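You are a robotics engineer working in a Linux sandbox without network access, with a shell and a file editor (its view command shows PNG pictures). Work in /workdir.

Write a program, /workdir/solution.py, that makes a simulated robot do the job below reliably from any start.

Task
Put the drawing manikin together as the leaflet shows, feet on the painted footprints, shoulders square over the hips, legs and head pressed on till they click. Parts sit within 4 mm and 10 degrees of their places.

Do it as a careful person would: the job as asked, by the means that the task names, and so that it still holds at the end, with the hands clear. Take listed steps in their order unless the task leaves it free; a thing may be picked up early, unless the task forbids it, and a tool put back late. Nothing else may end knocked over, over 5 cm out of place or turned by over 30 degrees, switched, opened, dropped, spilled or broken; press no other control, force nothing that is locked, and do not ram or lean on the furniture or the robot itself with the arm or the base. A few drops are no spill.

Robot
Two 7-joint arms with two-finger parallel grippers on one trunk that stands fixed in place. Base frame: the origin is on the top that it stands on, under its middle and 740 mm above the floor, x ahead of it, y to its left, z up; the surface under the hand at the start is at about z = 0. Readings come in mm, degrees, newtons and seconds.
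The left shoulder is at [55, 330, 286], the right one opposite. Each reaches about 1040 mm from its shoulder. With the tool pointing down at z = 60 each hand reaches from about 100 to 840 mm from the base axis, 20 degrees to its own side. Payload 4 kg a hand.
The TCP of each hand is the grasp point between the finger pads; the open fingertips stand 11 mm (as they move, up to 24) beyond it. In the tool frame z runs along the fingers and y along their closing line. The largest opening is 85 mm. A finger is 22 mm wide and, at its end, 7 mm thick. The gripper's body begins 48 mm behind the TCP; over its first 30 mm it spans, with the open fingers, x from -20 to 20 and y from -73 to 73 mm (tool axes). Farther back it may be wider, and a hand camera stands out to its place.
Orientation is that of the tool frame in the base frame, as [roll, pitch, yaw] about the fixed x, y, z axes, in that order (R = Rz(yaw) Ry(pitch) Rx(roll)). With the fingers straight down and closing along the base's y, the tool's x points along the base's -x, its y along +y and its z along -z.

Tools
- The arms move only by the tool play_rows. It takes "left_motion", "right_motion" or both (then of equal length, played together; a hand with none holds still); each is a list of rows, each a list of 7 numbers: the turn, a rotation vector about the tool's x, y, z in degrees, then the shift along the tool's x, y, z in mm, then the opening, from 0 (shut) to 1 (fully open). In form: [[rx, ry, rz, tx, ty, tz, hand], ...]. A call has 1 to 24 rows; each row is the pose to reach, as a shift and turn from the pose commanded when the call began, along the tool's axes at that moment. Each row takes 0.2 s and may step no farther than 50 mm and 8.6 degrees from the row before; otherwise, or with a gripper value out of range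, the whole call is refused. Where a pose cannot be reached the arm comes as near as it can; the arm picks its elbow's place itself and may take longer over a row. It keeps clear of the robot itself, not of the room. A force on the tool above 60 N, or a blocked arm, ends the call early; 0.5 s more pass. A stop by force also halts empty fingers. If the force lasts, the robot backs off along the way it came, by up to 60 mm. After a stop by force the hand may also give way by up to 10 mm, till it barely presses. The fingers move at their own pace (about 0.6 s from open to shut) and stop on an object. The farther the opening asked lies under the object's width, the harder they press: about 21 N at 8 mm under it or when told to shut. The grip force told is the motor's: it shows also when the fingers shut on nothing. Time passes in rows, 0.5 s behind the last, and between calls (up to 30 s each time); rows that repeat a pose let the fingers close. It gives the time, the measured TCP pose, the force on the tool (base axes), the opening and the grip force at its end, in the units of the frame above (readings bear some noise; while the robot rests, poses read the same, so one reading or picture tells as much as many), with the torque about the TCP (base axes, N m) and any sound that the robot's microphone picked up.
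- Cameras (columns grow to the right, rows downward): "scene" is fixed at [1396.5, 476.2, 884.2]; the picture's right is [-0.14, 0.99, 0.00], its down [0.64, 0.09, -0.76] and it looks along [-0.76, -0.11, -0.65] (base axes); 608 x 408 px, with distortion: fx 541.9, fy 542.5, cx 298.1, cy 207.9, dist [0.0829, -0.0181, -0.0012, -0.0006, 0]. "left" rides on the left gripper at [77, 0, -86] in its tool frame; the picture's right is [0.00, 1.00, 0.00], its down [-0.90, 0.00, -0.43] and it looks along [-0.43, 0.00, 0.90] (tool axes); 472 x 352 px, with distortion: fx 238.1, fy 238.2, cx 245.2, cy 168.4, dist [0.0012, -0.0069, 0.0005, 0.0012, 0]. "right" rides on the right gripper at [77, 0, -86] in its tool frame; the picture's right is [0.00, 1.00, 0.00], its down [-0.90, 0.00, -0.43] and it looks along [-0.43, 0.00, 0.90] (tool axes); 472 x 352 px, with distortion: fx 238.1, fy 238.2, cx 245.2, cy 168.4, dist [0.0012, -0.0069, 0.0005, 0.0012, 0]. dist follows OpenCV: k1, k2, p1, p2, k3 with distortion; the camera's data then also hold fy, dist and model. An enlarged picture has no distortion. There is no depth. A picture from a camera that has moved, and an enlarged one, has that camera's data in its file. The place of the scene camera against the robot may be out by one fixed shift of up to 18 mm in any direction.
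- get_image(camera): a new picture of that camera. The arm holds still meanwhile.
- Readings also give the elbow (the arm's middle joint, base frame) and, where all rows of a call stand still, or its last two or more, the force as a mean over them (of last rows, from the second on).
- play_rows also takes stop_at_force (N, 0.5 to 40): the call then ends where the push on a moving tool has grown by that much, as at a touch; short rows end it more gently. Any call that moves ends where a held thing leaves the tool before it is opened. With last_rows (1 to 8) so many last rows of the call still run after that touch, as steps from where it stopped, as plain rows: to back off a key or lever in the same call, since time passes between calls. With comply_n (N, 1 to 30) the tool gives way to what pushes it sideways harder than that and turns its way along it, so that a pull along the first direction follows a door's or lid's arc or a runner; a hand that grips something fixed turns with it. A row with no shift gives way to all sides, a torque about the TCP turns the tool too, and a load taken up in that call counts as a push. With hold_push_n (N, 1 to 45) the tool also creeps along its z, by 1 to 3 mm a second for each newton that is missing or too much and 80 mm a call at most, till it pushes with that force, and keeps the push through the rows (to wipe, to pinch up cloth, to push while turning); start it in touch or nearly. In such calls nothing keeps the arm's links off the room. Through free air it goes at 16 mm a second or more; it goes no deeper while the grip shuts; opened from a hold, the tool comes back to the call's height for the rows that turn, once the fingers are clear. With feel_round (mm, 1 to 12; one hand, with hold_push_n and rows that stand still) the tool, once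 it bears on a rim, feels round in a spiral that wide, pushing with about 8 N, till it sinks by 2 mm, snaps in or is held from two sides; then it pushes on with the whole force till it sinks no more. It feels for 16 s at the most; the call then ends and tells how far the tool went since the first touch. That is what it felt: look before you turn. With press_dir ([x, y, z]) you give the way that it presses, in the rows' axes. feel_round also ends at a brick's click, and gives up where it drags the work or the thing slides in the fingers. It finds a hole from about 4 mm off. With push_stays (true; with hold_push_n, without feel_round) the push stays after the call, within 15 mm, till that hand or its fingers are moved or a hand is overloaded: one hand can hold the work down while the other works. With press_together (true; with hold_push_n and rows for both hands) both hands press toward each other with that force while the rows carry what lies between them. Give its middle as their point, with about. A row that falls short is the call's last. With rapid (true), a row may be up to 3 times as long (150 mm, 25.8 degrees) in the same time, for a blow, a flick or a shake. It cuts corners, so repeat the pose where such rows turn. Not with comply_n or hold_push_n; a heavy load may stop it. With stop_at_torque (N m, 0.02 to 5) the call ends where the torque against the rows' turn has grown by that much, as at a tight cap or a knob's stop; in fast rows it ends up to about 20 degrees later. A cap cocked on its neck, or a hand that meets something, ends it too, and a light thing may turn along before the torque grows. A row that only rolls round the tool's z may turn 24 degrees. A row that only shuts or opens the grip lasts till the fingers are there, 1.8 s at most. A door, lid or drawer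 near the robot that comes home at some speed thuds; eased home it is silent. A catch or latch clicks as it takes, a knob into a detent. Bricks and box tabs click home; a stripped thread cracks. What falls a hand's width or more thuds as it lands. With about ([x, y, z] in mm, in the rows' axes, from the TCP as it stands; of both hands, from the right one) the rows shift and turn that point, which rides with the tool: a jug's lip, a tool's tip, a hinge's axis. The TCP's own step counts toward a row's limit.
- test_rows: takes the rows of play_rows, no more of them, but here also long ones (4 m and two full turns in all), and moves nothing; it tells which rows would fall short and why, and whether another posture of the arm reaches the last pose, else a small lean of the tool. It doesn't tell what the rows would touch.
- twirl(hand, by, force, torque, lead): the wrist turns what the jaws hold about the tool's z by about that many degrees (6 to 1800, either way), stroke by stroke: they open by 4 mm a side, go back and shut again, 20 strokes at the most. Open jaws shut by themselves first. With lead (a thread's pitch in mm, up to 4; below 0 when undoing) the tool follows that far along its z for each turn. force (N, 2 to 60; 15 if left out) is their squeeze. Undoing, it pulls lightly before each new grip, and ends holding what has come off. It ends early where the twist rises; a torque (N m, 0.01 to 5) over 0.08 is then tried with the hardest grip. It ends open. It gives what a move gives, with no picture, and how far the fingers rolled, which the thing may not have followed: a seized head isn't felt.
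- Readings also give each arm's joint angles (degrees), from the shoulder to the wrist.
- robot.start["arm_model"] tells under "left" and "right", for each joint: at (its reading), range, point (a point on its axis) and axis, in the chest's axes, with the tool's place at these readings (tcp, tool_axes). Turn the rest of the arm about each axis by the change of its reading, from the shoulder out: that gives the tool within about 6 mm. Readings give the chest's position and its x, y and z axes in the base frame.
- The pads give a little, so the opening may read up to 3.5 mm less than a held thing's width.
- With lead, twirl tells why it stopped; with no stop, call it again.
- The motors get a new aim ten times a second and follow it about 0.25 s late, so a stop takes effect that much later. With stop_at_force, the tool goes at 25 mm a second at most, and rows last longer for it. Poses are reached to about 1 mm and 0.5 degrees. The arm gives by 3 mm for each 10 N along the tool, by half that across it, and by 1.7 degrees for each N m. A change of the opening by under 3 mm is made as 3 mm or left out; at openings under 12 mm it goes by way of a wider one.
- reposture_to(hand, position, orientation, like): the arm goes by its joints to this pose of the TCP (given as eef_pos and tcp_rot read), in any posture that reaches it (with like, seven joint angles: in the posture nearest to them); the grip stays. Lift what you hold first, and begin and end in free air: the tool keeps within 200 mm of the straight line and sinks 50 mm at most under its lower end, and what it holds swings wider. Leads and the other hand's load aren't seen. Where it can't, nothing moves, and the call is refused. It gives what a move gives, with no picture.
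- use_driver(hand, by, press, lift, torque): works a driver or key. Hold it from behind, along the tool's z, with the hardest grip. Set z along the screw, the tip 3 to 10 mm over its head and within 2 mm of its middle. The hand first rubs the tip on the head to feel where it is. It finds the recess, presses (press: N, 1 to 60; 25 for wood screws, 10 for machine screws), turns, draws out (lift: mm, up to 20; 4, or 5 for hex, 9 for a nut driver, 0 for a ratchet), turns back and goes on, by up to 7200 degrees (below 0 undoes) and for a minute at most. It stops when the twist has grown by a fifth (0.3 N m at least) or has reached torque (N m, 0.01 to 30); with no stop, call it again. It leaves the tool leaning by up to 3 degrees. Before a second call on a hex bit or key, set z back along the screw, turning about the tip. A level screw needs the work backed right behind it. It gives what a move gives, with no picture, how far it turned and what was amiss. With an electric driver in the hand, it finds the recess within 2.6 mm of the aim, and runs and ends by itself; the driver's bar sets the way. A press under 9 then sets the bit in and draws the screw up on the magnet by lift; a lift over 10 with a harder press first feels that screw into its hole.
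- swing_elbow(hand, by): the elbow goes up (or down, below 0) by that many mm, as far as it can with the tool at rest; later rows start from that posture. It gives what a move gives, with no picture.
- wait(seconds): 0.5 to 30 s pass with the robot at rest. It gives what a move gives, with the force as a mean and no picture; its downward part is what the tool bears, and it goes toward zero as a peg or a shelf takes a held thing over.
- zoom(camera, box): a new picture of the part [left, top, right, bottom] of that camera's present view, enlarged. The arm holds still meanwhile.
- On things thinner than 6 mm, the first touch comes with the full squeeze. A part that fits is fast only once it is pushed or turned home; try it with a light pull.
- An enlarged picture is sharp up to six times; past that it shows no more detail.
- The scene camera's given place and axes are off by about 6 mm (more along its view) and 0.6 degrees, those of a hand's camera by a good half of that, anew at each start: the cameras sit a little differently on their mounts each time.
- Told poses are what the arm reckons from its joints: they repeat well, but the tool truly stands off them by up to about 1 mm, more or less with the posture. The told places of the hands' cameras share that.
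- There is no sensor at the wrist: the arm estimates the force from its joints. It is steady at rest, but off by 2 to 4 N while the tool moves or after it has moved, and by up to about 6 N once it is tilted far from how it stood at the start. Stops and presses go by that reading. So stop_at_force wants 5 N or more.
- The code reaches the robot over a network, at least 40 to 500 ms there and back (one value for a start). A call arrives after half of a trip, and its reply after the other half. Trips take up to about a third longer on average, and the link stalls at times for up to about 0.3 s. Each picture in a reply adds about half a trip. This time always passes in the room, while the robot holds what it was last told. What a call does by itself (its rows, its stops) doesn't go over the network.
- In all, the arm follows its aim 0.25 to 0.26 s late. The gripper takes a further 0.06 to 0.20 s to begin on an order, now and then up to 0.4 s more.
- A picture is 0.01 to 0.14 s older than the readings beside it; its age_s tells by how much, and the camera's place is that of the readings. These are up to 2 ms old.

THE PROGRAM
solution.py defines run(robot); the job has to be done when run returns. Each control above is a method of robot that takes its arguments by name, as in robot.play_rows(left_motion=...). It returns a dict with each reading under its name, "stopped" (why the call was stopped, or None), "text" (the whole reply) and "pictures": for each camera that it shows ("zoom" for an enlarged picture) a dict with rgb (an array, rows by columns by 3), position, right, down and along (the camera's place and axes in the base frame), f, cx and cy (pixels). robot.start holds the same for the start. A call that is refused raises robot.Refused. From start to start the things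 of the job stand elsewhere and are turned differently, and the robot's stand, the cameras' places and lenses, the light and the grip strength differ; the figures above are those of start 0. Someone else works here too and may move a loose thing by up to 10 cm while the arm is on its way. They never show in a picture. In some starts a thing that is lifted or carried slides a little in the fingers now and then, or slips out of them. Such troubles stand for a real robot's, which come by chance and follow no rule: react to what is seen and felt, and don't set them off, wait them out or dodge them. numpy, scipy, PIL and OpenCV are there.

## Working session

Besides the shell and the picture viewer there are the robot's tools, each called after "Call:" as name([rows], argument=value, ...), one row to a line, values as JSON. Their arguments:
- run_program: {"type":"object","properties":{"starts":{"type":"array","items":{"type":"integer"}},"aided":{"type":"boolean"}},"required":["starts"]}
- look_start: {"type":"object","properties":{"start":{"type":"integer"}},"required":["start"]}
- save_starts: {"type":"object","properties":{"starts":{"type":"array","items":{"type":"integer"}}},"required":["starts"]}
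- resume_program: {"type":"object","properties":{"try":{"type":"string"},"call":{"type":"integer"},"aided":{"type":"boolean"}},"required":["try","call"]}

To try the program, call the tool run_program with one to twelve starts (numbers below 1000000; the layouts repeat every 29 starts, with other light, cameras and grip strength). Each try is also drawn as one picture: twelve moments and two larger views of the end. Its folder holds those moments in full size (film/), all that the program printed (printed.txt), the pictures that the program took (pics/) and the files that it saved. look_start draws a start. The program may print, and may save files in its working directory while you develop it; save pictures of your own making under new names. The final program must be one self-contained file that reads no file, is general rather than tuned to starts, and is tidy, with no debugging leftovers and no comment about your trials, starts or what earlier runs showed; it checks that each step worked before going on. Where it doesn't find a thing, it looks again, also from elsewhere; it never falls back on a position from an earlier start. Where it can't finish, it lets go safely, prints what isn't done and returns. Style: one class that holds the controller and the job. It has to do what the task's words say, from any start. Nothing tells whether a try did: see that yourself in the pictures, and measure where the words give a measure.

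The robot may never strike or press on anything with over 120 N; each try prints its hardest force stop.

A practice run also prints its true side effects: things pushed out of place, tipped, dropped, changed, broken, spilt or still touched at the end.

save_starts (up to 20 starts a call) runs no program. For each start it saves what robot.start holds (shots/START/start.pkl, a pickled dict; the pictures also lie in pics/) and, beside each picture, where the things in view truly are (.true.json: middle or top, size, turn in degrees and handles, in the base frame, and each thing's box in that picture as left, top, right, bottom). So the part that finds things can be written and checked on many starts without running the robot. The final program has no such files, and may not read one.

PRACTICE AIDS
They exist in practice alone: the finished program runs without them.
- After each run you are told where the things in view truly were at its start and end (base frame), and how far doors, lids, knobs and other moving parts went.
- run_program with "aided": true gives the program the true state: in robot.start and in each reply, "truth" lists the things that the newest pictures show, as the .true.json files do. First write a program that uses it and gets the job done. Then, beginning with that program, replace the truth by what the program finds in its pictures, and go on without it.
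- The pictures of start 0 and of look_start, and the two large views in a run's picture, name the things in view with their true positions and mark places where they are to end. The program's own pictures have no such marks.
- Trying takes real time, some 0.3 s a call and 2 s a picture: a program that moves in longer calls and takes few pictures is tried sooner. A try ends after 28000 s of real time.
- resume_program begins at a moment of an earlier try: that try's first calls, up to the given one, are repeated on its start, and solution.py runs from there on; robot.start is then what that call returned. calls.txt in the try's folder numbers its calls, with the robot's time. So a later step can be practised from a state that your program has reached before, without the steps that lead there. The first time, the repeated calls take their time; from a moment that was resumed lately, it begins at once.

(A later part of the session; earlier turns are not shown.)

```bash
cd /workdir/runs; sed -n '44,72p;190,196p;208,330p' 035_start5/detail.txt | cut -c1-190
```

```text
 126.6 play r 3  [ 480.5 -432.9  199.8] q [118 -48  98 100  48  77 145] F [ 0.3  1.  -1.3] w 36.3 0.0 
       fit confirm 44 ['leg'] [ 0.1 -0.1  0.1] [0.1 0.  0.1] 0.85
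 133.9 play r 14 {'stop_at_force': 9} [ 480.6 -434.   130.1] q [121 -53 104 105  55  70 142] F [0.2 0.8 0.3] w 36.3 0.1 
 135.2 play r 1  [ 480.6 -433.9  130. ] q [121 -53 104 105  55  70 142] F [0.2 0.9 0.4] w 22.6 24.8 
 139.9 play r 20 {'stop_at_force': 7} [ 481.1 -433.7  166.3] q [120 -50 101 103  51  73 144] F [-2.3  0.2 -3.3] w 22.6 24.8 
 144.4 play r 15  [ 479.3 -380.2  227.1] q [134 -27 128  99  23  66  45] F [-3.  -0.3 -1.6] w 22.6 25.0 
 147.8 play r 14  [ 478.6 -334.2  280. ] q [148 -19 142  93  12  72 -54] F [-2.  -0.3 -3.8] w 22.6 24.5 
       fit measure_seat 46 ['plinth'] [-1.3  2.3 -0.2] [ 0.   0.  -0.1] 0.96
 150.7 play r 4  [ 445.6 -368.2  186.1] q [142 -22 141 109  17  55 -53] F [-1.3  0.6 -0.3] w 22.6 25.2 
       fit measure_seat 48 ['plinth'] [ 0.1 -0.  -0. ] [-0.1 -0.1 -0.2] 0.87
       fit measure_seat 48 ['plinth'] [ 0.4 -0.2 -0. ] [-0. -0. -0.] 0.97
 155.0 play r 7 {'stop_at_force': 8} [ 438.9 -359.5  164.1] q [143 -23 142 113  19  50 -56] F [ 1.2 -0.3 -0.7] w 22.6 24.8 
 157.7 play r 9 {'stop_at_force': 7} [ 437.6 -358.9  150.4] q [144 -25 142 114  20  47 -58] F [-1.   0.1  0.7] w 22.6 24.6 ["stopped in row 9 (right hand): the force on the tool changed by a
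 159.3 play r 5 {'hold_push_n': 22} [ 439.9 -359.3  145.1] q [144 -25 142 115  21  46 -59] F [-1.6 -0.5 17.1] w 22.6 25.6 ['heard: snap']
 161.3 play r 1  [ 439.8 -359.3  145.1] q [144 -25 142 115  22  46 -59] F [-0.3 -0.2  0.3] w 29.6 0.0 
 162.8 play r 4  [ 437.  -359.   192.5] q [140 -20 138 111  17  54 -55] F [-0.8  0.9 -2.4] w 29.6 0.1 
       fit measure_seat 49 ['plinth'] [-0.5 -0.4  0.1] [ 0.  -0.   0.3] 0.96
       fit inspect 49 ['leg'] [-0.1 -0.1  1.4] [ 0.4 -0.  -6.5] 0.82
===== grip leg 1 ('cost', 14, 'width', 22.7, 'at', array([ -0. ,  -0. , 119.1]), 'z', array([ 0.,  0., -1.]), 'y', array([0., 1., 0.]), 'tilt', 0) 1.5
 165.9 play r 2  [ 438.6 -359.4  218.5] q [140 -18 139 107  14  60 -58] F [-1.7  0.4 -1.5] w 29.6 0.1 
 167.1 play r 2  [ 438.4 -359.5  218.4] q [140 -18 139 107  14  60 -58] F [-1.7  0.3 -1.5] w 36.6 0.1 
       fit confirm 50 ['leg'] [-0.1  0.5  0.4] [-0.2  0.2 -0.4] 0.77
 172.9 play r 15 {'stop_at_force': 9} [ 438.7 -359.1  149.2] q [145 -25 143 114  20  48 -65] F [-0.5  0.5  1.9] w 36.6 0.0 
 174.2 play r 1  [ 439.  -358.8  149.3] q [145 -25 143 114  20  48 -65] F [1.1 1.7 1.4] w 22.6 24.7 
 175.4 play r 3  [ 437.  -360.   149.3] q [143 -26 141 114  22  49 -60] F [-3.2 -1.5  1.5] w 22.6 24.5 
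 176.5 play r 1  [ 438.  -359.1  149.2] q [143 -26 140 113  22  49 -60] F [-1.  -1.  -1.3] w 30.0 0.0 
 177.9 play r 4  [ 438.5 -359.5  204.4] q [140 -20 137 108  16  58 -55] F [-1.   0.4 -2. ] w 30.0 0.0 
       fit measure_seat 51 ['plinth'] [ 0.4  4.5 -0.1] [0.  0.  1.8] 0.84
       fit inspect 51 ['leg'] [-0.2 -0.8  2. ] [ 0.7 -0.3 -2. ] 0.77
===== grip arm 2 ('cost', 76, 'width', 18.8, 'at', array([24.5,  0. ,  5.3]), 'z', array([ 0., -0., -1.]), 'y', array([ 0., -1.,  0.]), 'tilt', 3) 3.0
 413.7 play r 2  [ 182.9 -172.9  209.3] q [-40 -32 -61 132 -27  65 129] F [-0.1 -0.2 -1.1] w 32.6 0.0 
       fit confirm 98 ['arm'] [-0.3 -0.1  0.2] [ 0.1 -0.2 -0. ] 0.52
 423.0 play r 15 {'stop_at_force': 9} [ 186.3 -175.2  139.6] q [-55 -29 -81 141 -36  48 135] F [-1.5  0.  -0.4] w 32.6 0.1 
 424.2 play r 1  [ 186.  -175.1  139.6] q [-55 -29 -81 141 -36  48 135] F [-2.4  0.4  0. ] w 18.5 24.7 
 428.9 play r 20 {'stop_at_force': 7} [ 186.  -175.1  175.2] q [-46 -30 -69 137 -31  57 132] F [-0.6 -0.4 -5. ] w 8.9 2.6 
 439.0 play r 9  [ 185.7 -175.2  177.2] q [-46 -30 -68 136 -31  58 132] F [-0.4 -0.7 -4.4] w 0.0 20.3 ['stopped in row 1 (right hand): the held thing left the tool; the commanded pose is now
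 455.7 play r 7  [ 221.  -221.2  296. ] q [-76 -27 -52 120 -29  94 153] F [ 0.3  1.3 -1.1] w 84.7 0.1 
       fit check_rack 102 ['arm'] [-1.2 -4.7  0.1] [-2.7  0.3 -1.7] 0.54
       identify 103 [152. 156.  20.] ['head'] -> ('head', array([152.4, 149.1,  29.7]), [0.0, -0.0, 1.0], 1.89) 2.5
       identify 104 [110.  67.  16.] ['neck'] -> ('neck', array([107.2,  64.8,  16.3]), [0.0, 0.0, 1.0], 1.95) 0.4
===== grip arm 2 ('cost', 57, 'width', 18.8, 'at', array([20.5, -0. , 14.3]), 'z', array([ 0.,  0., -1.]), 'y', array([0., 1., 0.]), 'tilt', 3) 3.1
 466.3 play r 4  [ 216.5 -268.3  233.3] q [-55 -24 -46 132 -20  69 155] F [ 0.2  0.  -0.3] w 33.3 0.0 
 471.3 play r 5  [ 216.2 -269.3  370. ] q [-49 -27 -32 109 -16  96 154] F [-2.  -0.1 -2.2] w 33.3 0.0 
 472.7 repo r 0  [ 216.2 -268.3  370.2] q [-62 -32 -36 109 -19 100 164] F [-1.7  0.  -1.1] w 33.3 0.0 
 474.3 play r 5  [ 216.2 -268.3  233.6] q [-54 -24 -45 132 -20  69 154] F [ 0.3  1.1 -0.9] w 33.3 0.1 
 479.4 play r 5  [ 216.4 -268.1  369.9] q [-50 -28 -33 109 -16  97 154] F [-1.3  0.1 -2. ] w 33.3 0.2 
 480.8 repo r 0  [ 216.6 -268.1  369.6] q [-62 -32 -36 109 -19 100 163] F [-0.7  0.1 -2. ] w 33.3 0.1 
 482.5 play r 5  [ 215.7 -268.3  234.1] q [-54 -24 -45 132 -19  69 154] F [-2.4 -1.  -0.3] w 33.3 0.0 
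 487.3 play r 5  [ 215.2 -268.6  369. ] q [-50 -28 -33 109 -16  97 154] F [-1.6 -0.5 -4.5] w 33.3 0.0 
 488.7 repo r 0  [ 216.1 -268.5  370.1] q [-62 -31 -36 109 -19 100 163] F [-1.7 -1.  -4.5] w 33.3 0.0 
 490.5 play r 5  [ 216.3 -268.2  233.5] q [-54 -23 -46 132 -20  69 154] F [-1.  -0.8 -1.6] w 33.3 0.0 
Trying again: the arm finds no way there.
===== grip arm 2 ('cost', 86, 'width', 18.8, 'at', array([20.5,  0. , 14.3]), 'z', array([ 0., -0., -1.]), 'y', array([ 0., -1.,  0.]), 'tilt', 3) 4.1
 500.9 repo r 0  [ 223.9 -269.2  266.5] q [-52 -24 -42 126 -18  76 109] F [-0.3  0.8 -2.7] w 33.3 0.0 
 503.9 repo r 0  [ 226.2 -270.   300.7] q [-53 -26 -39 120 -18  83  65] F [-1.4  0.  -3.7] w 33.3 0.0 
 506.8 repo r 0  [ 223.4 -270.2  335.2] q [-57 -28 -38 115 -18  91  23] F [-0.7  0.3 -2.4] w 33.3 0.1 
 509.8 repo r 0  [ 216.2 -268.3  369.8] q [-60 -31 -35 109 -18  99 -18] F [-1.7  1.1 -2.6] w 33.3 0.0 
 511.4 play r 5  [ 215.4 -268.6  233.5] q [-64 -28 -49 131 -23  73 -18] F [ 0.3  1.  -1.3] w 33.3 0.0 
       identify 106 [152. 149.  30.] ['head'] -> ('head', array([152.7, 151.5,  29.7]), [0.0, 0.0, 1.0], 1.98) 0.1
       identify 107 [107.  65.  16.] ['neck'] -> ('neck', array([108. ,  67.4,  16.2]), [-0.0, -0.0, 1.0], 1.83) 2.6
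       identify 108 [197. -64.  20.] [] -> None 0.3
       fit confirm 109 ['arm'] [-0.6 -2.3 -0.1] [-0.   0.4  0. ] 0.63
===== grip arm 2 ('cost', 49, 'width', 18.8, 'at', array([20.5,  0. , 12.3]), 'z', array([ 0., -0., -1.]), 'y', array([ 0., -1.,  0.]), 'tilt', 3) 3.4
 521.7 play r 3  [ 248.2 -238.2  216.1] q [-72 -25 -65 129 -27  67 -24] F [-0.2 -1.3  0.4] w 33.3 0.0 
       fit confirm 110 ['arm'] [-0.  -0.1 -0. ] [-0.1  0.  -0.1] 0.51
 528.3 play r 14 {'stop_at_force': 9} [ 245.3 -237.6  146.6] q [-90 -24 -88 138 -34  52 -18] F [ 0.4  0.8 -0.2] w 33.3 0.1 
 529.5 play r 1  [ 245.3 -237.5  146.8] q [-90 -24 -88 138 -34  52 -18] F [ 0.4  0.8 -0.3] w 18.9 24.9 
 534.2 play r 20 {'stop_at_force': 7} [ 245.5 -237.2  182.5] q [-78 -24 -75 134 -29  59 -24] F [ 0.1 -0.1 -2.7] w 18.9 24.6 
 538.5 play r 5  [ 245.3 -236.3  309.7] q [-62 -27 -51 115 -22  87 -27] F [-0.9 -0.3 -1.4] w 18.9 25.1 
 541.5 repo r 0  [ 301.8 -245.   336.6] q [-79 -23 -68 104 -19  90  16] F [-3.2  0.5 -1.5] w 18.9 24.6 
 544.7 repo r 0  [ 357.4 -259.6  364.3] q [-100  -22  -84   92  -18   94   64] F [-0.2  0.4 -1.1] w 18.9 25.0 
 548.0 repo r 0  [ 407.9 -280.8  397.1] q [-119  -21  -99   80  -18   98  112] F [-1.9  0.9 -2. ] w 18.9 24.8 
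 551.1 repo r 0  [ 449.6 -311.2  440.2] q [-140  -17 -120   69  -16  102  156] F [-1.2  2.  -2.1] w 18.9 24.6 
 552.7 play r 5  [ 449.5 -311.1  321.7] q [-137  -19 -120   90  -17   81  159] F [-1.8 -0.9  1.3] w 18.9 24.4 
       fit measure_seat 112 ['chest'] [ 0.6  0.6 -0.8] [-0.  -0.1  0.1] 0.81
 556.2 play r 5  [ 449.  -311.7  440.8] q [-140  -17 -120   69  -16  102  157] F [-1.5 -0.5 -1.9] w 18.9 24.8 
 558.6 repo r 0  [ 384.3 -316.8  440. ] q [-105  -12  -88   80  -11   98  158] F [-0.9  1.3 -1.5] w 18.9 25.1 
 560.3 play r 5  [ 383.7 -316.8  306.2] q [-108  -14  -95  103  -12   74  159] F [-2.  -1.8 -0.7] w 18.9 24.5 
       fit measure_seat 114 ['chest'] [-1.5  0.2  0. ] [0.  0.  0.8] 0.34
       fit measure_seat 114 ['chest'] [-1.3 -0.   0.1] [-0.   0.   0.3] 0.95
 570.0 play r 7 {'stop_at_force': 8} [ 394.5 -325.7  283.1] q [-116  -15 -101  106  -14   69  164] F [ 0.5 -0.6 -1.2] w 18.9 24.7 
 571.7 play r 8 {'stop_at_force': 7} [ 394.5 -324.3  279. ] q [-116  -15 -102  106  -15   69  164] F [ 0.6 -0.3 -0.7] w 18.9 25.2 ["stopped in row 5 (right hand): the force on the tool chang
 580.8 play r 2 {'hold_push_n': 11, 'feel_round': 4} [ 387.8 -323.   263.6] q [-115  -16 -101  109  -15   66  164] F [-1.   1.8  1.2] w 18.9 24.6 ['the right tool went since the first touch:
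 582.3 play r 1  [ 387.7 -322.8  262.5] q [-115  -16 -101  109  -15   65  164] F [-0.6  0.8 -1.5] w 25.9 0.1 
 583.8 play r 4  [ 385.5 -321.4  317.7] q [-107  -11  -96  102  -10   74  158] F [-0.1  0.3 -3.7] w 25.9 0.0 
       fit measure_seat 115 ['chest'] [0.4 0.4 0.6] [ 0.   0.1 -0.6] 0.71
       fit inspect 115 ['arm'] [ 0.1  0.  -2.8] [-0.1  0.9 -0.1] 0.45
       fit inspect 115 ['arm'] [  0.2   0.  -12.6] [ 0.2  0.1 -0.1] 0.45
===== grip arm 1 ('cost', 129, 'width', 18.8, 'at', array([24.4, -1. , 12.3]), 'z', array([-0., -0., -1.]), 'y', array([-0.3, -1. ,  0. ]), 'tilt', 4) 5.0
 597.9 repo r 0  [ 320.8 -230.7  331.6] q [-79 -24 -72 103 -18  85 140] F [ 0.2 -1.5 -3.6] w 25.9 0.1 
 600.2 repo r 0  [ 225.4 -148.6  370.1] q [-45 -33 -50 103 -24  94 115] F [ 0.2 -1.1 -3.3] w 25.9 0.2 
 601.9 play r 5  [ 225.7 -148.8  231. ] q [-52 -35 -64 125 -32  70 120] F [-2.6 -0.8 -1.2] w 25.9 0.1 
 603.1 play r 2  [ 225.6 -148.8  230.9] q [-52 -35 -64 125 -32  70 120] F [-2.7 -0.8 -1.2] w 32.9 0.0 
       identify 117 [291. -68.  20.] [] -> None 0.4
       fit confirm 118 ['arm'] [ 1.1  6.6 -0.3] [ 0.5 -0.1 -0.8] 0.26
Trying again: the arm is not where it was.
 609.9 play r 8  [ 417.4 -321.2  391.6] q [-94 -19 -82  91  -6  79 130] F [-3.2  1.2 -1.5] w 32.9 0.1 
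 611.5 play r 2  [ 417.4 -321.5  391.2] q [-94 -19 -82  91  -6  79 130] F [-3.1  1.4 -1.1] w 85.1 0.0 
       fit measure_seat 119 ['chest'] [-1.2  1.   0.1] [-0.  -0.1  0.1] 0.82
       fit inspect 119 ['arm'] [0.  0.  2.6] [-0.   0.  -0.1] 0.08
       fit inspect 119 ['arm'] [0.  0.  2.6] [ 0.  -0.1  0. ] 0.07
 615.7 play r 9  [ 177.1 -138.   293. ] q [-45 -39 -53 117 -30  90 119] F [ 1.3 -0.8 -1. ] w 85.1 0.0 
       fit check_rack 121 ['arm'] [-5.2 -1.8  0.2] [ 1.9  0.3 -0.6] 0.36
       fit check_rack 122 ['arm'] [-0.2 -2.   0. ] [ 0. -0. -0.] 0.07
       identify 123 [153. 152.  30.] ['head'] -> ('head', array([153.2, 149. ,  29.8]), [0.0, 0.0, 1.0], 2.0) 2.6
       identify 124 [108.  67.  16.] ['neck'] -> ('neck', array([107.5,  65. ,  16.1]), [-0.0, -0.0, 1.0], 1.9) 0.1
 626.0 play r 8  [ 435.6 -261.1  301.4] q [-119  -27 -100   94  -27   82  142] F [-2.   1.1 -1. ] w 85.1 0.1 
       identify 126 [153. 149.  30.] ['head'] -> ('head', array([153.3, 147.8,  29.6]), [-0.0, 0.0, 1.0], 1.95) 0.2
       identify 127 [107.  65.  16.] ['neck'] -> ('neck', array([108.4,  63.9,  16. ]), [-0.0, -0.0, 1.0], 1.82) 0.1
 629.1 play r 7  [271.  -98.4 302.9] q [-65 -29 -78 104 -28  83 112] F [-0.2 -1.6 -1.7] w 85.1 0.1 
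       fit check_rack 129 ['arm'] [-3.4  1.9  0.1] [1.3 1.6 0.7] 0.51
       fit check_rack 130 ['arm'] [-0.6 -0.8  0. ] [-0.  -0.  -0.3] 0.17
       identify 131 [108.  64.  16.] ['neck'] -> ('neck', array([108. ,  64.9,  16.1]), [-0.0, 0.0, 1.0], 1.91) 0.2
===== grip arm 1 ('cost', 132, 'width', 18.8, 'at', array([27.3,  1.8,  5.3]), 'z', array([ 0., -0., -1.]), 'y', array([ 0.3, -1. ,  0. ]), 'tilt', 5) 3.2
 640.5 play r 2  [271.3 -98.6 303. ] q [-65 -28 -78 104 -28  83 112] F [-0.2 -1.6 -1.6] w 32.6 0.1 
 642.7 repo r 0  [ 203.4 -133.4  370.4] q [-43 -32 -55 101 -22  96 139] F [ 1.   0.6 -1.7] w 32.6 0.1 
 644.6 play r 6  [ 202.7 -133.5  223.3] q [-50 -36 -70 123 -31  72 144] F [ 0.2  0.6 -0.6] w 32.6 0.2 
       identify 133 [153. 148.  30.] ['head'] -> ('head', array([153.6, 149.3,  29.7]), [0.0, 0.0, 1.0], 2.02) 0.2
       fit confirm 134 ['arm'] [4.2 0.3 0.3] [-0.   2.1 -0.1] 0.51
===== grip arm 1 ('cost', 217, 'width', 18.8, 'at', array([32.4, -0. , 13.3]), 'z', array([-0.3,  0. , -1. ]), 'y', array([0., 1., 0.]), 'tilt', 18) 1.9
 652.9 play r 4  [ 202.7 -133.5  309.2] q [-44 -34 -60 111 -24  86 141] F [-0.5  1.2 -1.7] w 32.6 0.1 
 655.8 repo r 0  [ 196.  -133.   289.3] q [-42 -35 -62 114 -24  83  99] F [-0.5  0.5  0.1] w 32.9 0.0 
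 658.8 repo r 0  [ 190.4 -135.6  268.5] q [-40 -36 -65 117 -23  79  57] F [ 0.   1.1 -1. ] w 32.6 0.1 
 661.5 repo r 0  [ 184.1 -139.4  249.7] q [-41 -41 -66 120 -25  77  20] F [ 0.  -0.2 -1.8] w 32.6 0.0 
 664.4 repo r 0  [ 178.8 -145.5  230.9] q [-39 -42 -68 123 -24  73 -22] F [-1.7  1.  -2. ] w 32.6 0.0 
 667.2 repo r 0  [ 173.9 -153.9  212.9] q [-39 -45 -70 126 -25  71 -62] F [-0.7  0.5 -1.5] w 32.6 0.1 
 668.3 play r 2  [ 174.1 -154.8  213.7] q [-38 -45 -70 126 -25  70 -62] F [-1.1  0.9 -2.4] w 32.6 0.1 
       fit confirm 135 ['arm'] [1.  0.7 0.1] [-1.3  4.6  2.5] 0.26
Trying again: the arm is not where it was.
 679.1 play r 9  [ 421.4 -328.2  393.7] q [-96 -17 -88  90  -2  80 -52] F [-4.2  1.6 -2.6] w 32.6 0.0 
 680.7 play r 2  [ 421.5 -328.3  393.9] q [-96 -17 -87  90  -2  80 -52] F [-4.3  1.7 -2.8] w 84.7 0.2 
       fit measure_seat 136 ['chest'] [-0.2 -1.8 -0.2] [-0.  -0.  -0.1] 0.89
       fit inspect 136 ['arm'] [ 0.1  0.  -0.8] [-0.   0.2  0.3] 0.16
       fit inspect 136 ['arm'] [ 0.4  0.1 -1.6] [-0.   0.3  1. ] 0.25
 686.1 play r 7  [ 337.1 -269.   259.2] q [-132  -21 -115  105  -22   85   -6] F [0.  0.2 0.5] w 84.7 0.0 
       fit check_rack 138 ['arm'] [-0.2  4.2  0.2] [-0.  -0.2  0.6] 0.37
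       fit check_rack 139 ['arm'] [-1.6  3.4  0.1] [ 2.1 -1.1  1.4] 0.28
       identify 140 [108.  65.  16.] ['neck'] -> ('neck', array([107.2,  67.6,  16.2]), [-0.0, 0.0, 1.0], 1.86) 0.2
       identify 141 [479. 122.  20.] [] -> None 3.0
 696.9 play r 9  [ 515.3 -341.3  303.1] q [-146  -31 -117   80  -27   85   -2] F [-2.   2.  -0.4] w 84.7 0.1 
 699.3 play r 7  [ 352.8 -178.5  302.3] q [ -93  -14 -104  102  -14   75  -37] F [-0.4  1.4 -2.2] w 84.7 0.1 
       fit check_rack 144 ['arm'] [-6.6 -2.  -0.8] [0.1 1.  0.7] 0.49
       fit check_rack 145 ['arm'] [-3.2  0.7  0.1] [-0.3  0.1  0.2] 0.14
       identify 146 [154. 149.  30.] ['head'] -> ('head', array([152.1, 152.8,  30.1]), [0.0, 0.0, 1.0], 1.86) 0.1
       identify 147 [107.  68.  16.] ['neck'] -> ('neck', array([106.9,  68.4,  16.2]), [0.0, 0.0, 1.0], 1.82) 0.2
       identify 148 [390. 150.  20.] [] -> None 3.1
===== grip arm 1 ('cost', 210, 'width', 18.8, 'at', array([27.5, -0. , 14.3]), 'z', array([ 0.,  0., -1.]), 'y', array([0., 1., 0.]), 'tilt', 4) 1.8
 714.6 play r 2  [ 353.2 -179.1  310. ] q [ -93  -13 -103  101  -13   76  -38] F [-1.8  2.3 -1.8] w 33.3 0.1 
 717.3 repo r 0  [ 217.9 -139.8  232.3] q [-51 -33 -69 123 -29  71 -50] F [ 1.3  0.  -1.2] w 33.3 0.1 
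 718.4 play r 2  [ 218.  -139.8  232.3] q [-51 -33 -69 123 -29  71 -50] F [ 1.2  0.1 -1.3] w 33.3 0.1 
       identify 150 [339. 114.  20.] [] -> None 3.2
       fit confirm 151 ['arm'] [-0.5 -0.5 -0.1] [-0.3  0.6  2.2] 0.28
Trying again: the arm is not where it was.
 727.4 play r 9  [ 418.5 -330.4  392.9] q [-96 -21 -81  91  -8  80 -46] F [-1.8  0.8 -2. ] w 33.3 0.0 
 729.2 play r 2  [ 418.2 -330.4  393.6] q [-96 -21 -81  91  -8  80 -47] F [-1.4  0.4 -2.2] w 84.7 0.0 
       fit measure_seat 152 ['chest'] [-0.3 -0.2 -0.1] [-0.  -0.   0.1] 0.91
       fit inspect 152 ['arm'] [ 0.1 -0.1 -0.4] [ 0.   0.2 -1.5] 0.15
       fit inspect 152 ['arm'] [ 0.3 -0.1 -1.2] [0.1 0.4 0.2] 0.27
 732.8 play r 6  [ 240.  -246.2  292.1] q [-58 -30 -47 120 -22  82 -41] F [ 1.1 -1.1 -1.2] w 84.7 0.1 
```

```bash
cd /workdir/dev; cat look.py; python3 look.py '035*start5:45:leg:held' '035*start5:47:leg:held' '035*start5:49:leg:figure' '035*start5:115:arm:figure' '035*start0:88:arm:figure' '035*start5:118:arm:loose' '035*start5:134:arm:loose' '035*start5:135:arm:loose' '035*start5:151:arm:loose'; cd ../runs; for d in 02[6-9]* 03*; do echo $d $(grep -h "fit inspect.*'leg'" $d/detail.txt 2>/dev/null| sed -E 's/.*\] \[ *[-0-9.]+ +[-0-9.]+ +([-0-9.]+) *\] ([0-9.]+)/\1(\2)/'); done | awk 'NF>1'
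```

```text
"""draw logged things on logged pictures: look.py run:idx[:kinds] ..."""
from d2 import *
ims=[];C={}
for a in sys.argv[1:]:
    r,i,*k=a.split(':');r=glob.glob(f'/workdir/runs/{r}')[0];L=C.get(r) or C.setdefault(r,pickle.load(open(r+'/log.pkl','rb')));p=L[int(i)]
    sel=[n for n,t in enumerate(p['things']) if k and t[0] in k[0].split(',') and (len(k)<2 or t[2]==k[1])]
    v=lview(p,sel);items=[(joined([SimpleNamespace(kind=p['things'][n][0],place=p['things'][n][1]) for n in sel]),np.eye(4))] if sel else []
    ims.append(draw(v,items,tag=a+(' %.2f'%agreement([v],*items[0]) if sel else '')))
sheet(ims,3)
031_start174 -0.2(0.74) -0.1(0.82)
032_start178 0.8(0.84) 0.3(0.78)
032_start179 -0.1(0.85) 1.6(0.71)
032_start180 -0.6(0.83) 0.7(0.72)
032_start183 0.7(0.82) 0.6(0.74)
032_start188 0.2(0.81) -0.6(0.72)
032_start189 0.1(0.81) 0.9(0.65)
033_start191 0.1(0.83) -0.1(0.72)
033_start193 0.3(0.79) 0.1(0.78)
033_start194 0.2(0.79) -0.5(0.71)
033_start195 -1.2(0.85) 1.(0.67)
033_start196 0.1(0.8) -0.8(0.72)
033_start197 0.1(0.77) 0.3(0.67)
033_start199 -1.6(0.73) 0.5(0.75)
033_start200 0.4(0.81) 0.3(0.75)
033_start201 -0.(0.78) -1.6(0.82)
033_start202 0.9(0.61) -1.1(0.68)
035_start0 0.3(0.78) 0.2(0.86)
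035_start2 0.1(0.87) -0.(0.75)
035_start5 -6.5(0.82) -2.(0.77) 0.2(0.82)
```

View /tmp/a.png

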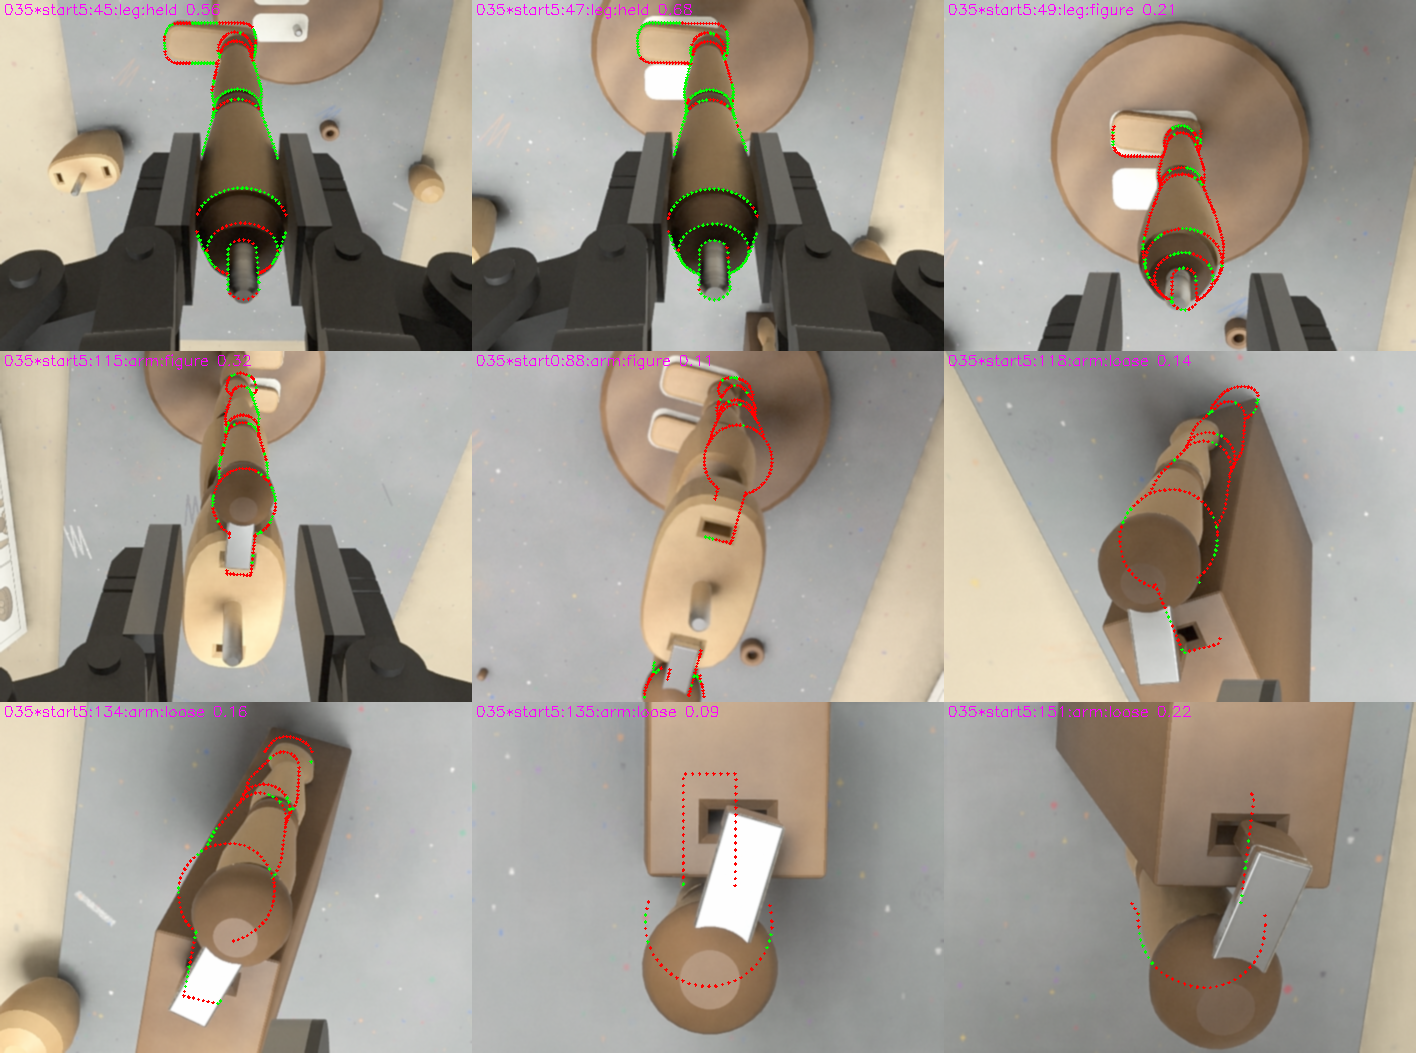

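```bash
cd /workdir/runs; python3 - <<'E'
import re,glob,collections
D=collections.defaultdict(dict)
for f in sorted(glob.glob('03*/detail.txt')):
    for l in open(f):
        m=re.match(r"\s+fit inspect (\d+) \['(\w+)'\].* ([0-9.]+)$",l)
        if m: k=(f[:12],m[1]);D[m[2]][k]=max(D[m[2]].get(k,0),float(m[3]))
for kind,d in D.items(): print(kind,sorted(d.values()),[k for k,v in d.items() if .3<v<.58])
E
sed -n '/^def fit(/,$p' ../src/20_vision.py; grep -n "def evidence" -A16 ../src/*.py; grep -n "" 035_start5/calls.txt | sed -n '95,112p' | cut -c1-120
```

```text
leg [0.61, 0.65, 0.67, 0.67, 0.68, 0.71, 0.71, 0.72, 0.72, 0.72, 0.72, 0.73, 0.74, 0.74, 0.75, 0.75, 0.75, 0.77, 0.77, 0.78, 0.78, 0.78, 0.78, 0.79, 0.79, 0.8, 0.81, 0.81, 0.81, 0.82, 0.82, 0.82, 0.82, 0.82, 0.83, 0.83, 0.84, 0.85, 0.85, 0.86, 0.87] []
hips [0.62, 0.67, 0.71, 0.72, 0.74, 0.75, 0.75, 0.75, 0.76, 0.76, 0.77, 0.79, 0.79, 0.81, 0.81, 0.85, 0.87, 0.89, 0.9, 0.91] []
ball [0.75, 0.75, 0.76, 0.77, 0.77, 0.77, 0.77, 0.78, 0.78, 0.78, 0.79, 0.8, 0.8, 0.8, 0.81, 0.82, 0.82, 0.83, 0.84, 0.85] []
chest [0.78, 0.79, 0.79, 0.8, 0.8, 0.8, 0.81, 0.81, 0.81, 0.81, 0.82, 0.82, 0.82, 0.82, 0.82, 0.82, 0.83, 0.83, 0.84, 0.86] []
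arm [0.08, 0.09, 0.09, 0.1, 0.1, 0.1, 0.1, 0.11, 0.12, 0.13, 0.14, 0.14, 0.17, 0.23, 0.25, 0.26, 0.27, 0.32, 0.36, 0.37, 0.42, 0.45, 0.45, 0.56, 0.57, 0.59, 0.59, 0.59, 0.6, 0.6, 0.6, 0.6, 0.61, 0.61, 0.61, 0.62, 0.63, 0.63, 0.65, 0.66, 0.67, 0.7, 0.7, 0.71, 0.74, 0.8, 0.84, 0.86, 0.89, 0.9, 0.91, 0.92, 0.92, 0.94, 0.94, 0.95, 0.95, 0.96, 0.96, 0.97, 0.97, 0.99] [('031_start174', '87'), ('033_start195', '81'), ('033_start199', '102'), ('033_start202', '86'), ('035_start0/d', '88'), ('035_start0/d', '89'), ('035_start0/d', '91'), ('035_start5/d', '115')]
neck [0.21, 0.68, 0.74, 0.78, 0.78, 0.78, 0.81, 0.81, 0.83, 0.83, 0.85, 0.86, 0.87, 0.87, 0.89, 0.89, 0.89, 0.93, 0.96] []
head [0.64, 0.7, 0.71, 0.72, 0.73, 0.73, 0.77, 0.77, 0.79, 0.8, 0.81, 0.82, 0.85, 0.86, 0.87, 0.89, 0.9, 0.93] []
def fit(views, body, pivot, doubt, widest=4.0, start=None):
    """The motion that lays a body's outline on the edges in the pictures, sought at first so many mm round it.

    doubt tells how far (mm, degrees) the body may be out along and about the axes of the pose pivot."""
    stiffness = 1 / (np.array(doubt, float) * ((1,) * 3 + (np.pi / 180,) * 3)) ** 2
    pivot = squared(pivot)
    moved = np.eye(4) if start is None else inverse(pivot) @ start @ pivot
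    for reach in [*np.geomspace(widest, 0.5, int(3 * np.log(widest / 0.5)) + 2), 0.5]:
        place = pivot @ moved @ inverse(pivot)
        numbers = np.r_[moved[:3, 3], Rotation.from_matrix(moved[:3, :3]).as_rotvec()]
        points, pulls, misses = map(np.concatenate, zip(*(edge_equations(v, body, place, reach) for v in views)))
        pulls = pulls @ pivot[:3, :3]
        rows = np.hstack([pulls, np.cross(apply(inverse(pivot), points) - moved[:3, 3], pulls)])
        step = np.linalg.solve(rows.T @ rows + np.diag(stiffness), rows.T @ misses - stiffness * numbers)
        moved = pose(moved[:3, 3] + step[:3], Rotation.from_rotvec(step[3:]).as_matrix() @ moved[:3, :3])
    return squared(pivot @ moved @ inverse(pivot))


def on_edges(view, body, place):
    """How many mm of a body's outline a view shows, if that is enough to judge by, and how many of them lie on edges."""
    line = outline(view, body, place)
    each = np.maximum(1.0, 3 / line.scale)
    if each.sum() <= 17:
        return 0.0, 0.0
    misses, trust = find_edges(view, line, 1.2)
    return each.sum(), each @ ((trust > 0.15) & (np.abs(misses) < np.hypot(0.45, 0.9 / line.scale)))


def agreement(views, body, place, expected=0.0):
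    """The least share of a body's outline that lies on edges, over the views that show enough of it.

    Of outline that the views were expected to show, in mm, but that is hidden, a third counts as found."""
    shown, found = np.array([on_edges(view, body, place) for view in views]).T
    whole = np.maximum(shown, expected)
    return min((found + (whole - shown) / 3)[shown > 0] / whole[shown > 0], default=0.0)


def evidence(views, body, place):
    """How many mm more of a body's outline lie on edges than off them."""
    return sum(2 * found - shown for shown, found in (on_edges(view, body, place) for view in views))


def best_fit(views, body, pivot, doubt, reach, enough, others=()):
    """As fit, but tried from other starts too, and anew from all round the result till the agreement is enough.

    Also tells that agreement."""
    nudges = 1.5 * np.vstack([np.diag(doubt), -np.diag(doubt)])
    nudges = pivot @ motions(nudges[np.abs(nudges).max(1) > 3.5]) @ inverse(pivot)
    best, starts = (np.eye(4), -1.0), [np.eye(4), *others]
    expected = [on_edges(view, body, np.eye(4))[0] for view in views]
    while best[1] < enough and starts:
        fits = [fit(views, body, pivot, doubt, reach, start) for start in starts]
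        moved, share = max(((m, agreement(views, body, m, expected)) for m in fits), key=lambda pair: pair[1])
        if share < best[1] + 0.04:
            break
        best, starts = (moved, share), [moved @ nudge for nudge in nudges]
    return best
../src/20_vision.py:183:def evidence(views, body, place):
../src/20_vision.py-184-    """How many mm more of a body's outline lie on edges than off them."""
../src/20_vision.py-185-    return sum(2 * found - shown for shown, found in (on_edges(view, body, place) for view in views))
../src/20_vision.py-186-
../src/20_vision.py-187-
../src/20_vision.py-188-def best_fit(views, body, pivot, doubt, reach, enough, others=()):
../src/20_vision.py-189-    """As fit, but tried from other starts too, and anew from all round the result till the agreement is enough.
../src/20_vision.py-190-
../src/20_vision.py-191-    Also tells that agreement."""
../src/20_vision.py-192-    nudges = 1.5 * np.vstack([np.diag(doubt), -np.diag(doubt)])
../src/20_vision.py-193-    nudges = pivot @ motions(nudges[np.abs(nudges).max(1) > 3.5]) @ inverse(pivot)
../src/20_vision.py-194-    best, starts = (np.eye(4), -1.0), [np.eye(4), *others]
../src/20_vision.py-195-    expected = [on_edges(view, body, np.eye(4))[0] for view in views]
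../src/20_vision.py-196-    while best[1] < enough and starts:
../src/20_vision.py-197-        fits = [fit(views, body, pivot, doubt, reach, start) for start in starts]
../src/20_vision.py-198-        moved, share = max(((m, agreement(views, body, m, expected)) for m in fits), key=lambda pair: pair[1])
../src/20_vision.py-199-        if share < best[1] + 0.04:
95:95 213.1 s play_rows
96:96 213.3 s zoom
97:97 214.3 s zoom
98:98 216.6 s play_rows
99:99 216.7 s zoom
100:100 217.8 s zoom
101:101 220.4 s play_rows
102:102 223.3 s play_rows
103:103 224.9 s play_rows
104:104 226.4 s play_rows
105:105 227.8 s play_rows
106:106 228.0 s zoom
107:107 232.6 s play_rows
108:108 233.8 s play_rows
109:109 234.0 s zoom
110:110 234.3 s zoom
111:111 234.8 s zoom
112:112 236.5 s play_rows
```

```bash
cd /workdir; cat dev/holdset.py dev/holdtest.py dev/state.py; grep -nE "measure_seat|Trying|stopped|heard" runs/035_start2/detail.txt | cut -c1-170 | awk '/DROPPED/{p=1} p' | head -40
```

```text
"""logged views of held parts with their (checked) true holds -> /tmp/holdset.pkl"""
from d2 import *
S=[]
for r in sorted(glob.glob('/workdir/runs/0*/log.pkl')):
    name=r.split('/')[-2]
    if name<'016': continue
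    try: L=pickle.load(open(r,'rb'))
    except Exception: continue
    for i,p in enumerate(L[:-1]):
        h=[t for t in p['things'] if t[2]=='held']
        if not h or p['tag']!='look_at' or L[i+1]['tag']!='bring_over': continue
        k,P,_=h[0];Q=[t for t in L[i+1]['things'] if t[2]=='held'][0][1]
        if (name[-3:],k) in(('195','arm'),('202','arm'),('179','arm'),('196','arm'),('153','neck'),('158','arm')): continue
        S.append(dict(name=name,i=i,kind=k,prior=P,true=Q,p={a:p[a] for a in('rgb','f','cx','cy','tool','hand','mount','width','things')}))
pickle.dump(S,open('/tmp/holdset.pkl','wb'));print(len(S))
from d2 import *
S=pickle.load(open('/tmp/holdset.pkl','rb'));kinds=sys.argv[1].split(',');stride=int(sys.argv[2])
class B(ManikinBuilder):
    def __init__(s): pass
    def tool(s,h): return s.T
for kind in kinds:
  for mode in sys.argv[3].split(','):
    if mode=='big' and kind!='arm': continue
    res=[];t0=time.time();rng=np.random.default_rng(1);bad=[]
    for e in [e for n,e in enumerate([e for e in S if e['kind']==kind]) if n%stride==0 or e['name']=='025_start176']:
        p=e['p'];b=B();b.T=p['tool'][p['hand']];b.hand=p['hand'];b.figure=[]
        b.loose=[SimpleNamespace(kind=a,place=Q) for a,Q,w in p['things'] if w!='held']
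        site=min((shift(x,0,z) for x,z,*_ in PARTS[kind].sites),key=lambda s:apart(e['true']@s,b.T)[0]);pv=pose((e['true']@site)[:3,3],b.T[:3,:3])
        sw=rng.uniform(-1,1)*(8 if PARTS[kind].spins<=2 else 1) if mode=='slide' else rng.choice([-1,1])*rng.uniform(12,38)
        m=shift(rng.uniform(-4,4),0,rng.uniform(-5,5))@turn('y',sw)
        P=e['prior'] if mode=='none' else pv@m@inverse(pv)@e['true']@site@turn('z',rng.uniform(-12,12)*(kind in LIMBS))@inverse(site)
        b.held=SimpleNamespace(kind=kind,place=P.copy(),site=site)
        if mode=='big' and on_edges(lview(p,range(99)),SHAPES[kind],P)[0]<140: continue
        try:
            b.measure_hold(lview(p,range(99)));d,a=apart(b.held.place,e['true']);a=difference(kind,b.held.place,e['true'])
            res.append(0 if d<2.2 and a<6 else 1 if d<4 and a<10 else 2)
            if res[-1]==2 and len(sys.argv)>4:
                v=b.amid([lview(p,range(99))],[b.held])[0];D=inverse(pv)@b.held.place@inverse(e['true'])@pv
                print('  ',e['name'][-3:],e['i'],'err',D[:3,3],Rotation.from_matrix(D[:3,:3]).as_rotvec(degrees=True),'got',np.round(on_edges(v,SHAPES[kind],b.held.place)),'true',np.round(on_edges(v,SHAPES[kind],e['true'])),'prior',np.round(on_edges(v,SHAPES[kind],P)))
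        except RuntimeError: res.append(3)
        if res[-1]>1 and mode=='none': bad.append((e['name'][-3:],e['i'],res[-1]))
    print(kind,mode,'good/fair/wrong/none',np.bincount(res,minlength=4),round((time.time()-t0)/len(res),1),'s',bad,flush=True)
"""rebuild a builder from a log entry"""
from fake import *
def rebuild(run,i,start=None,joints=None):
    L=pickle.load(open(f'/workdir/runs/{run}/log.pkl','rb'));p=L[i];k=int(run.split('start')[1])
    F=Fake(start if start is not None else (k if os.path.exists(f'/workdir/shots/{k}') else k%29));b=Logged(F)
    for h in HANDS:
        q=np.array((joints or {}).get(h,p.get('joints',{}).get(h,F.r[h+'_joint angles'])),float)
        if not(joints and h in joints): q=approach(b.arms[h],q[None],p['tool'][h],8)[0][0]
        F.r[h+'_grip_width']=p['width'][h];b.opening[h]=p['width'][h];b.readings.update(F.put(h,q,0))
    b.board=b.workplace=p['board'];b.near,b.far=HANDS if b.board[1,3]>0 else HANDS[::-1];b.hand=p['hand']
    b.loose=[SimpleNamespace(kind=a,place=P) for a,P,w in p['things'] if w=='loose']
    b.figure=[SimpleNamespace(kind=a,place=P,seat=np.eye(4)) for a,P,w in p['things'] if w=='figure']
    for t in b.figure[1:]: t.seat=min(PARTS[t.kind].seats,key=lambda s:apart(b.figure[0].place@s,t.place)[0])
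    return b,F,L
240:Trying again: DROPPED on purpose.
243:       fit measure_seat 114 ['chest'] [-0.4  1.2 -0.9] [-0.  -0.   0.2] 0.84
246:       fit measure_seat 115 ['chest'] [-0.1 -0.  -0.5] [ 0. -0. -0.] 0.81
271:       fit measure_seat 124 ['chest'] [-2.  -1.5 -0.5] [ 0.1 -0.2 -0.4] 0.91
273:       fit measure_seat 126 ['chest'] [-2.1 -0.4 -0.8] [ 0.1 -0.1 -0.1] 0.39
274:       fit measure_seat 126 ['chest'] [-0.7 -0.4  0.1] [0.  0.  0.1] 0.96
279:       fit measure_seat 127 ['chest'] [-0.5 -0.7  0.4] [ 0.1  0.1 -2.3] 0.95
315:       fit measure_seat 137 ['chest'] [-2.4 -1.2 -0.4] [ 0.  -0.2 -0.3] 0.79
324:       fit measure_seat 139 ['chest'] [-1.9 -0.2 -0.5] [-0.1 -0.1  0.1] 0.42
325:       fit measure_seat 139 ['chest'] [-1.1 -0.4  0.1] [0.  0.  0.2] 0.69
327: 785.3 play l 9 {'stop_at_force': 7} [401.7 322.5 270.4] q [-132  -17 -116  103  -16   72  170] F [-1.5  0.3  1.1] w 18.0 27.9 ["stopped in row 5 (left hand): the for
332:       fit measure_seat 140 ['chest'] [-3.5 -5.   0.2] [-0.  0. -5.] 0.7
345:       fit measure_seat 142 ['chest'] [-2.  -4.1 -0.4] [ 0.1 -0.1  0.2] 0.8
349:Trying again: the hand has no room to take the neck.
370:       fit measure_seat 148 ['chest'] [-0.4  0.4 -1. ] [ 0.2 -0.1 -0.3] 0.87
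372:       fit measure_seat 150 ['chest'] [-0.3 -0.  -0.5] [ 0.2 -0.2 -0.1] 0.75
373:       fit measure_seat 150 ['chest'] [-0.2  0.1 -0. ] [ 0. -0.  0.] 0.76
378:       fit measure_seat 151 ['chest'] [ 0.2  0.4 -0.4] [ 0.1 -0.1  0.2] 0.79
394:       fit measure_seat 159 ['chest', 'neck'] [-0.9 -1.1  0.3] [ 0.   0.  -0.7] 0.78
396:       fit measure_seat 161 ['chest', 'neck'] [0.2 0.  0.1] [ 0.1 -0.1  0.2] 0.8
397:       fit measure_seat 161 ['chest', 'neck'] [ 0.2 -0.   0. ] [0.  0.  0.1] 0.8
399: 936.6 play l 8 {'stop_at_force': 7} [428.  353.5 303.1] q [121 -38  97  89  25  92 -70] F [ 0.8 -0.2  2.1] w 26.8 27.9 ["stopped in row 8 (left hand): the force on t
400: 938.1 play l 5 {'hold_push_n': 22} [428.8 353.1 297.5] q [121 -38  97  90  25  91 -70] F [-0.5  0.3 19.4] w 26.8 27.8 ['heard: snap']
403:       fit measure_seat 162 ['chest', 'neck'] [0.1 0.1 0.1] [0.  0.  0.2] 0.74
```

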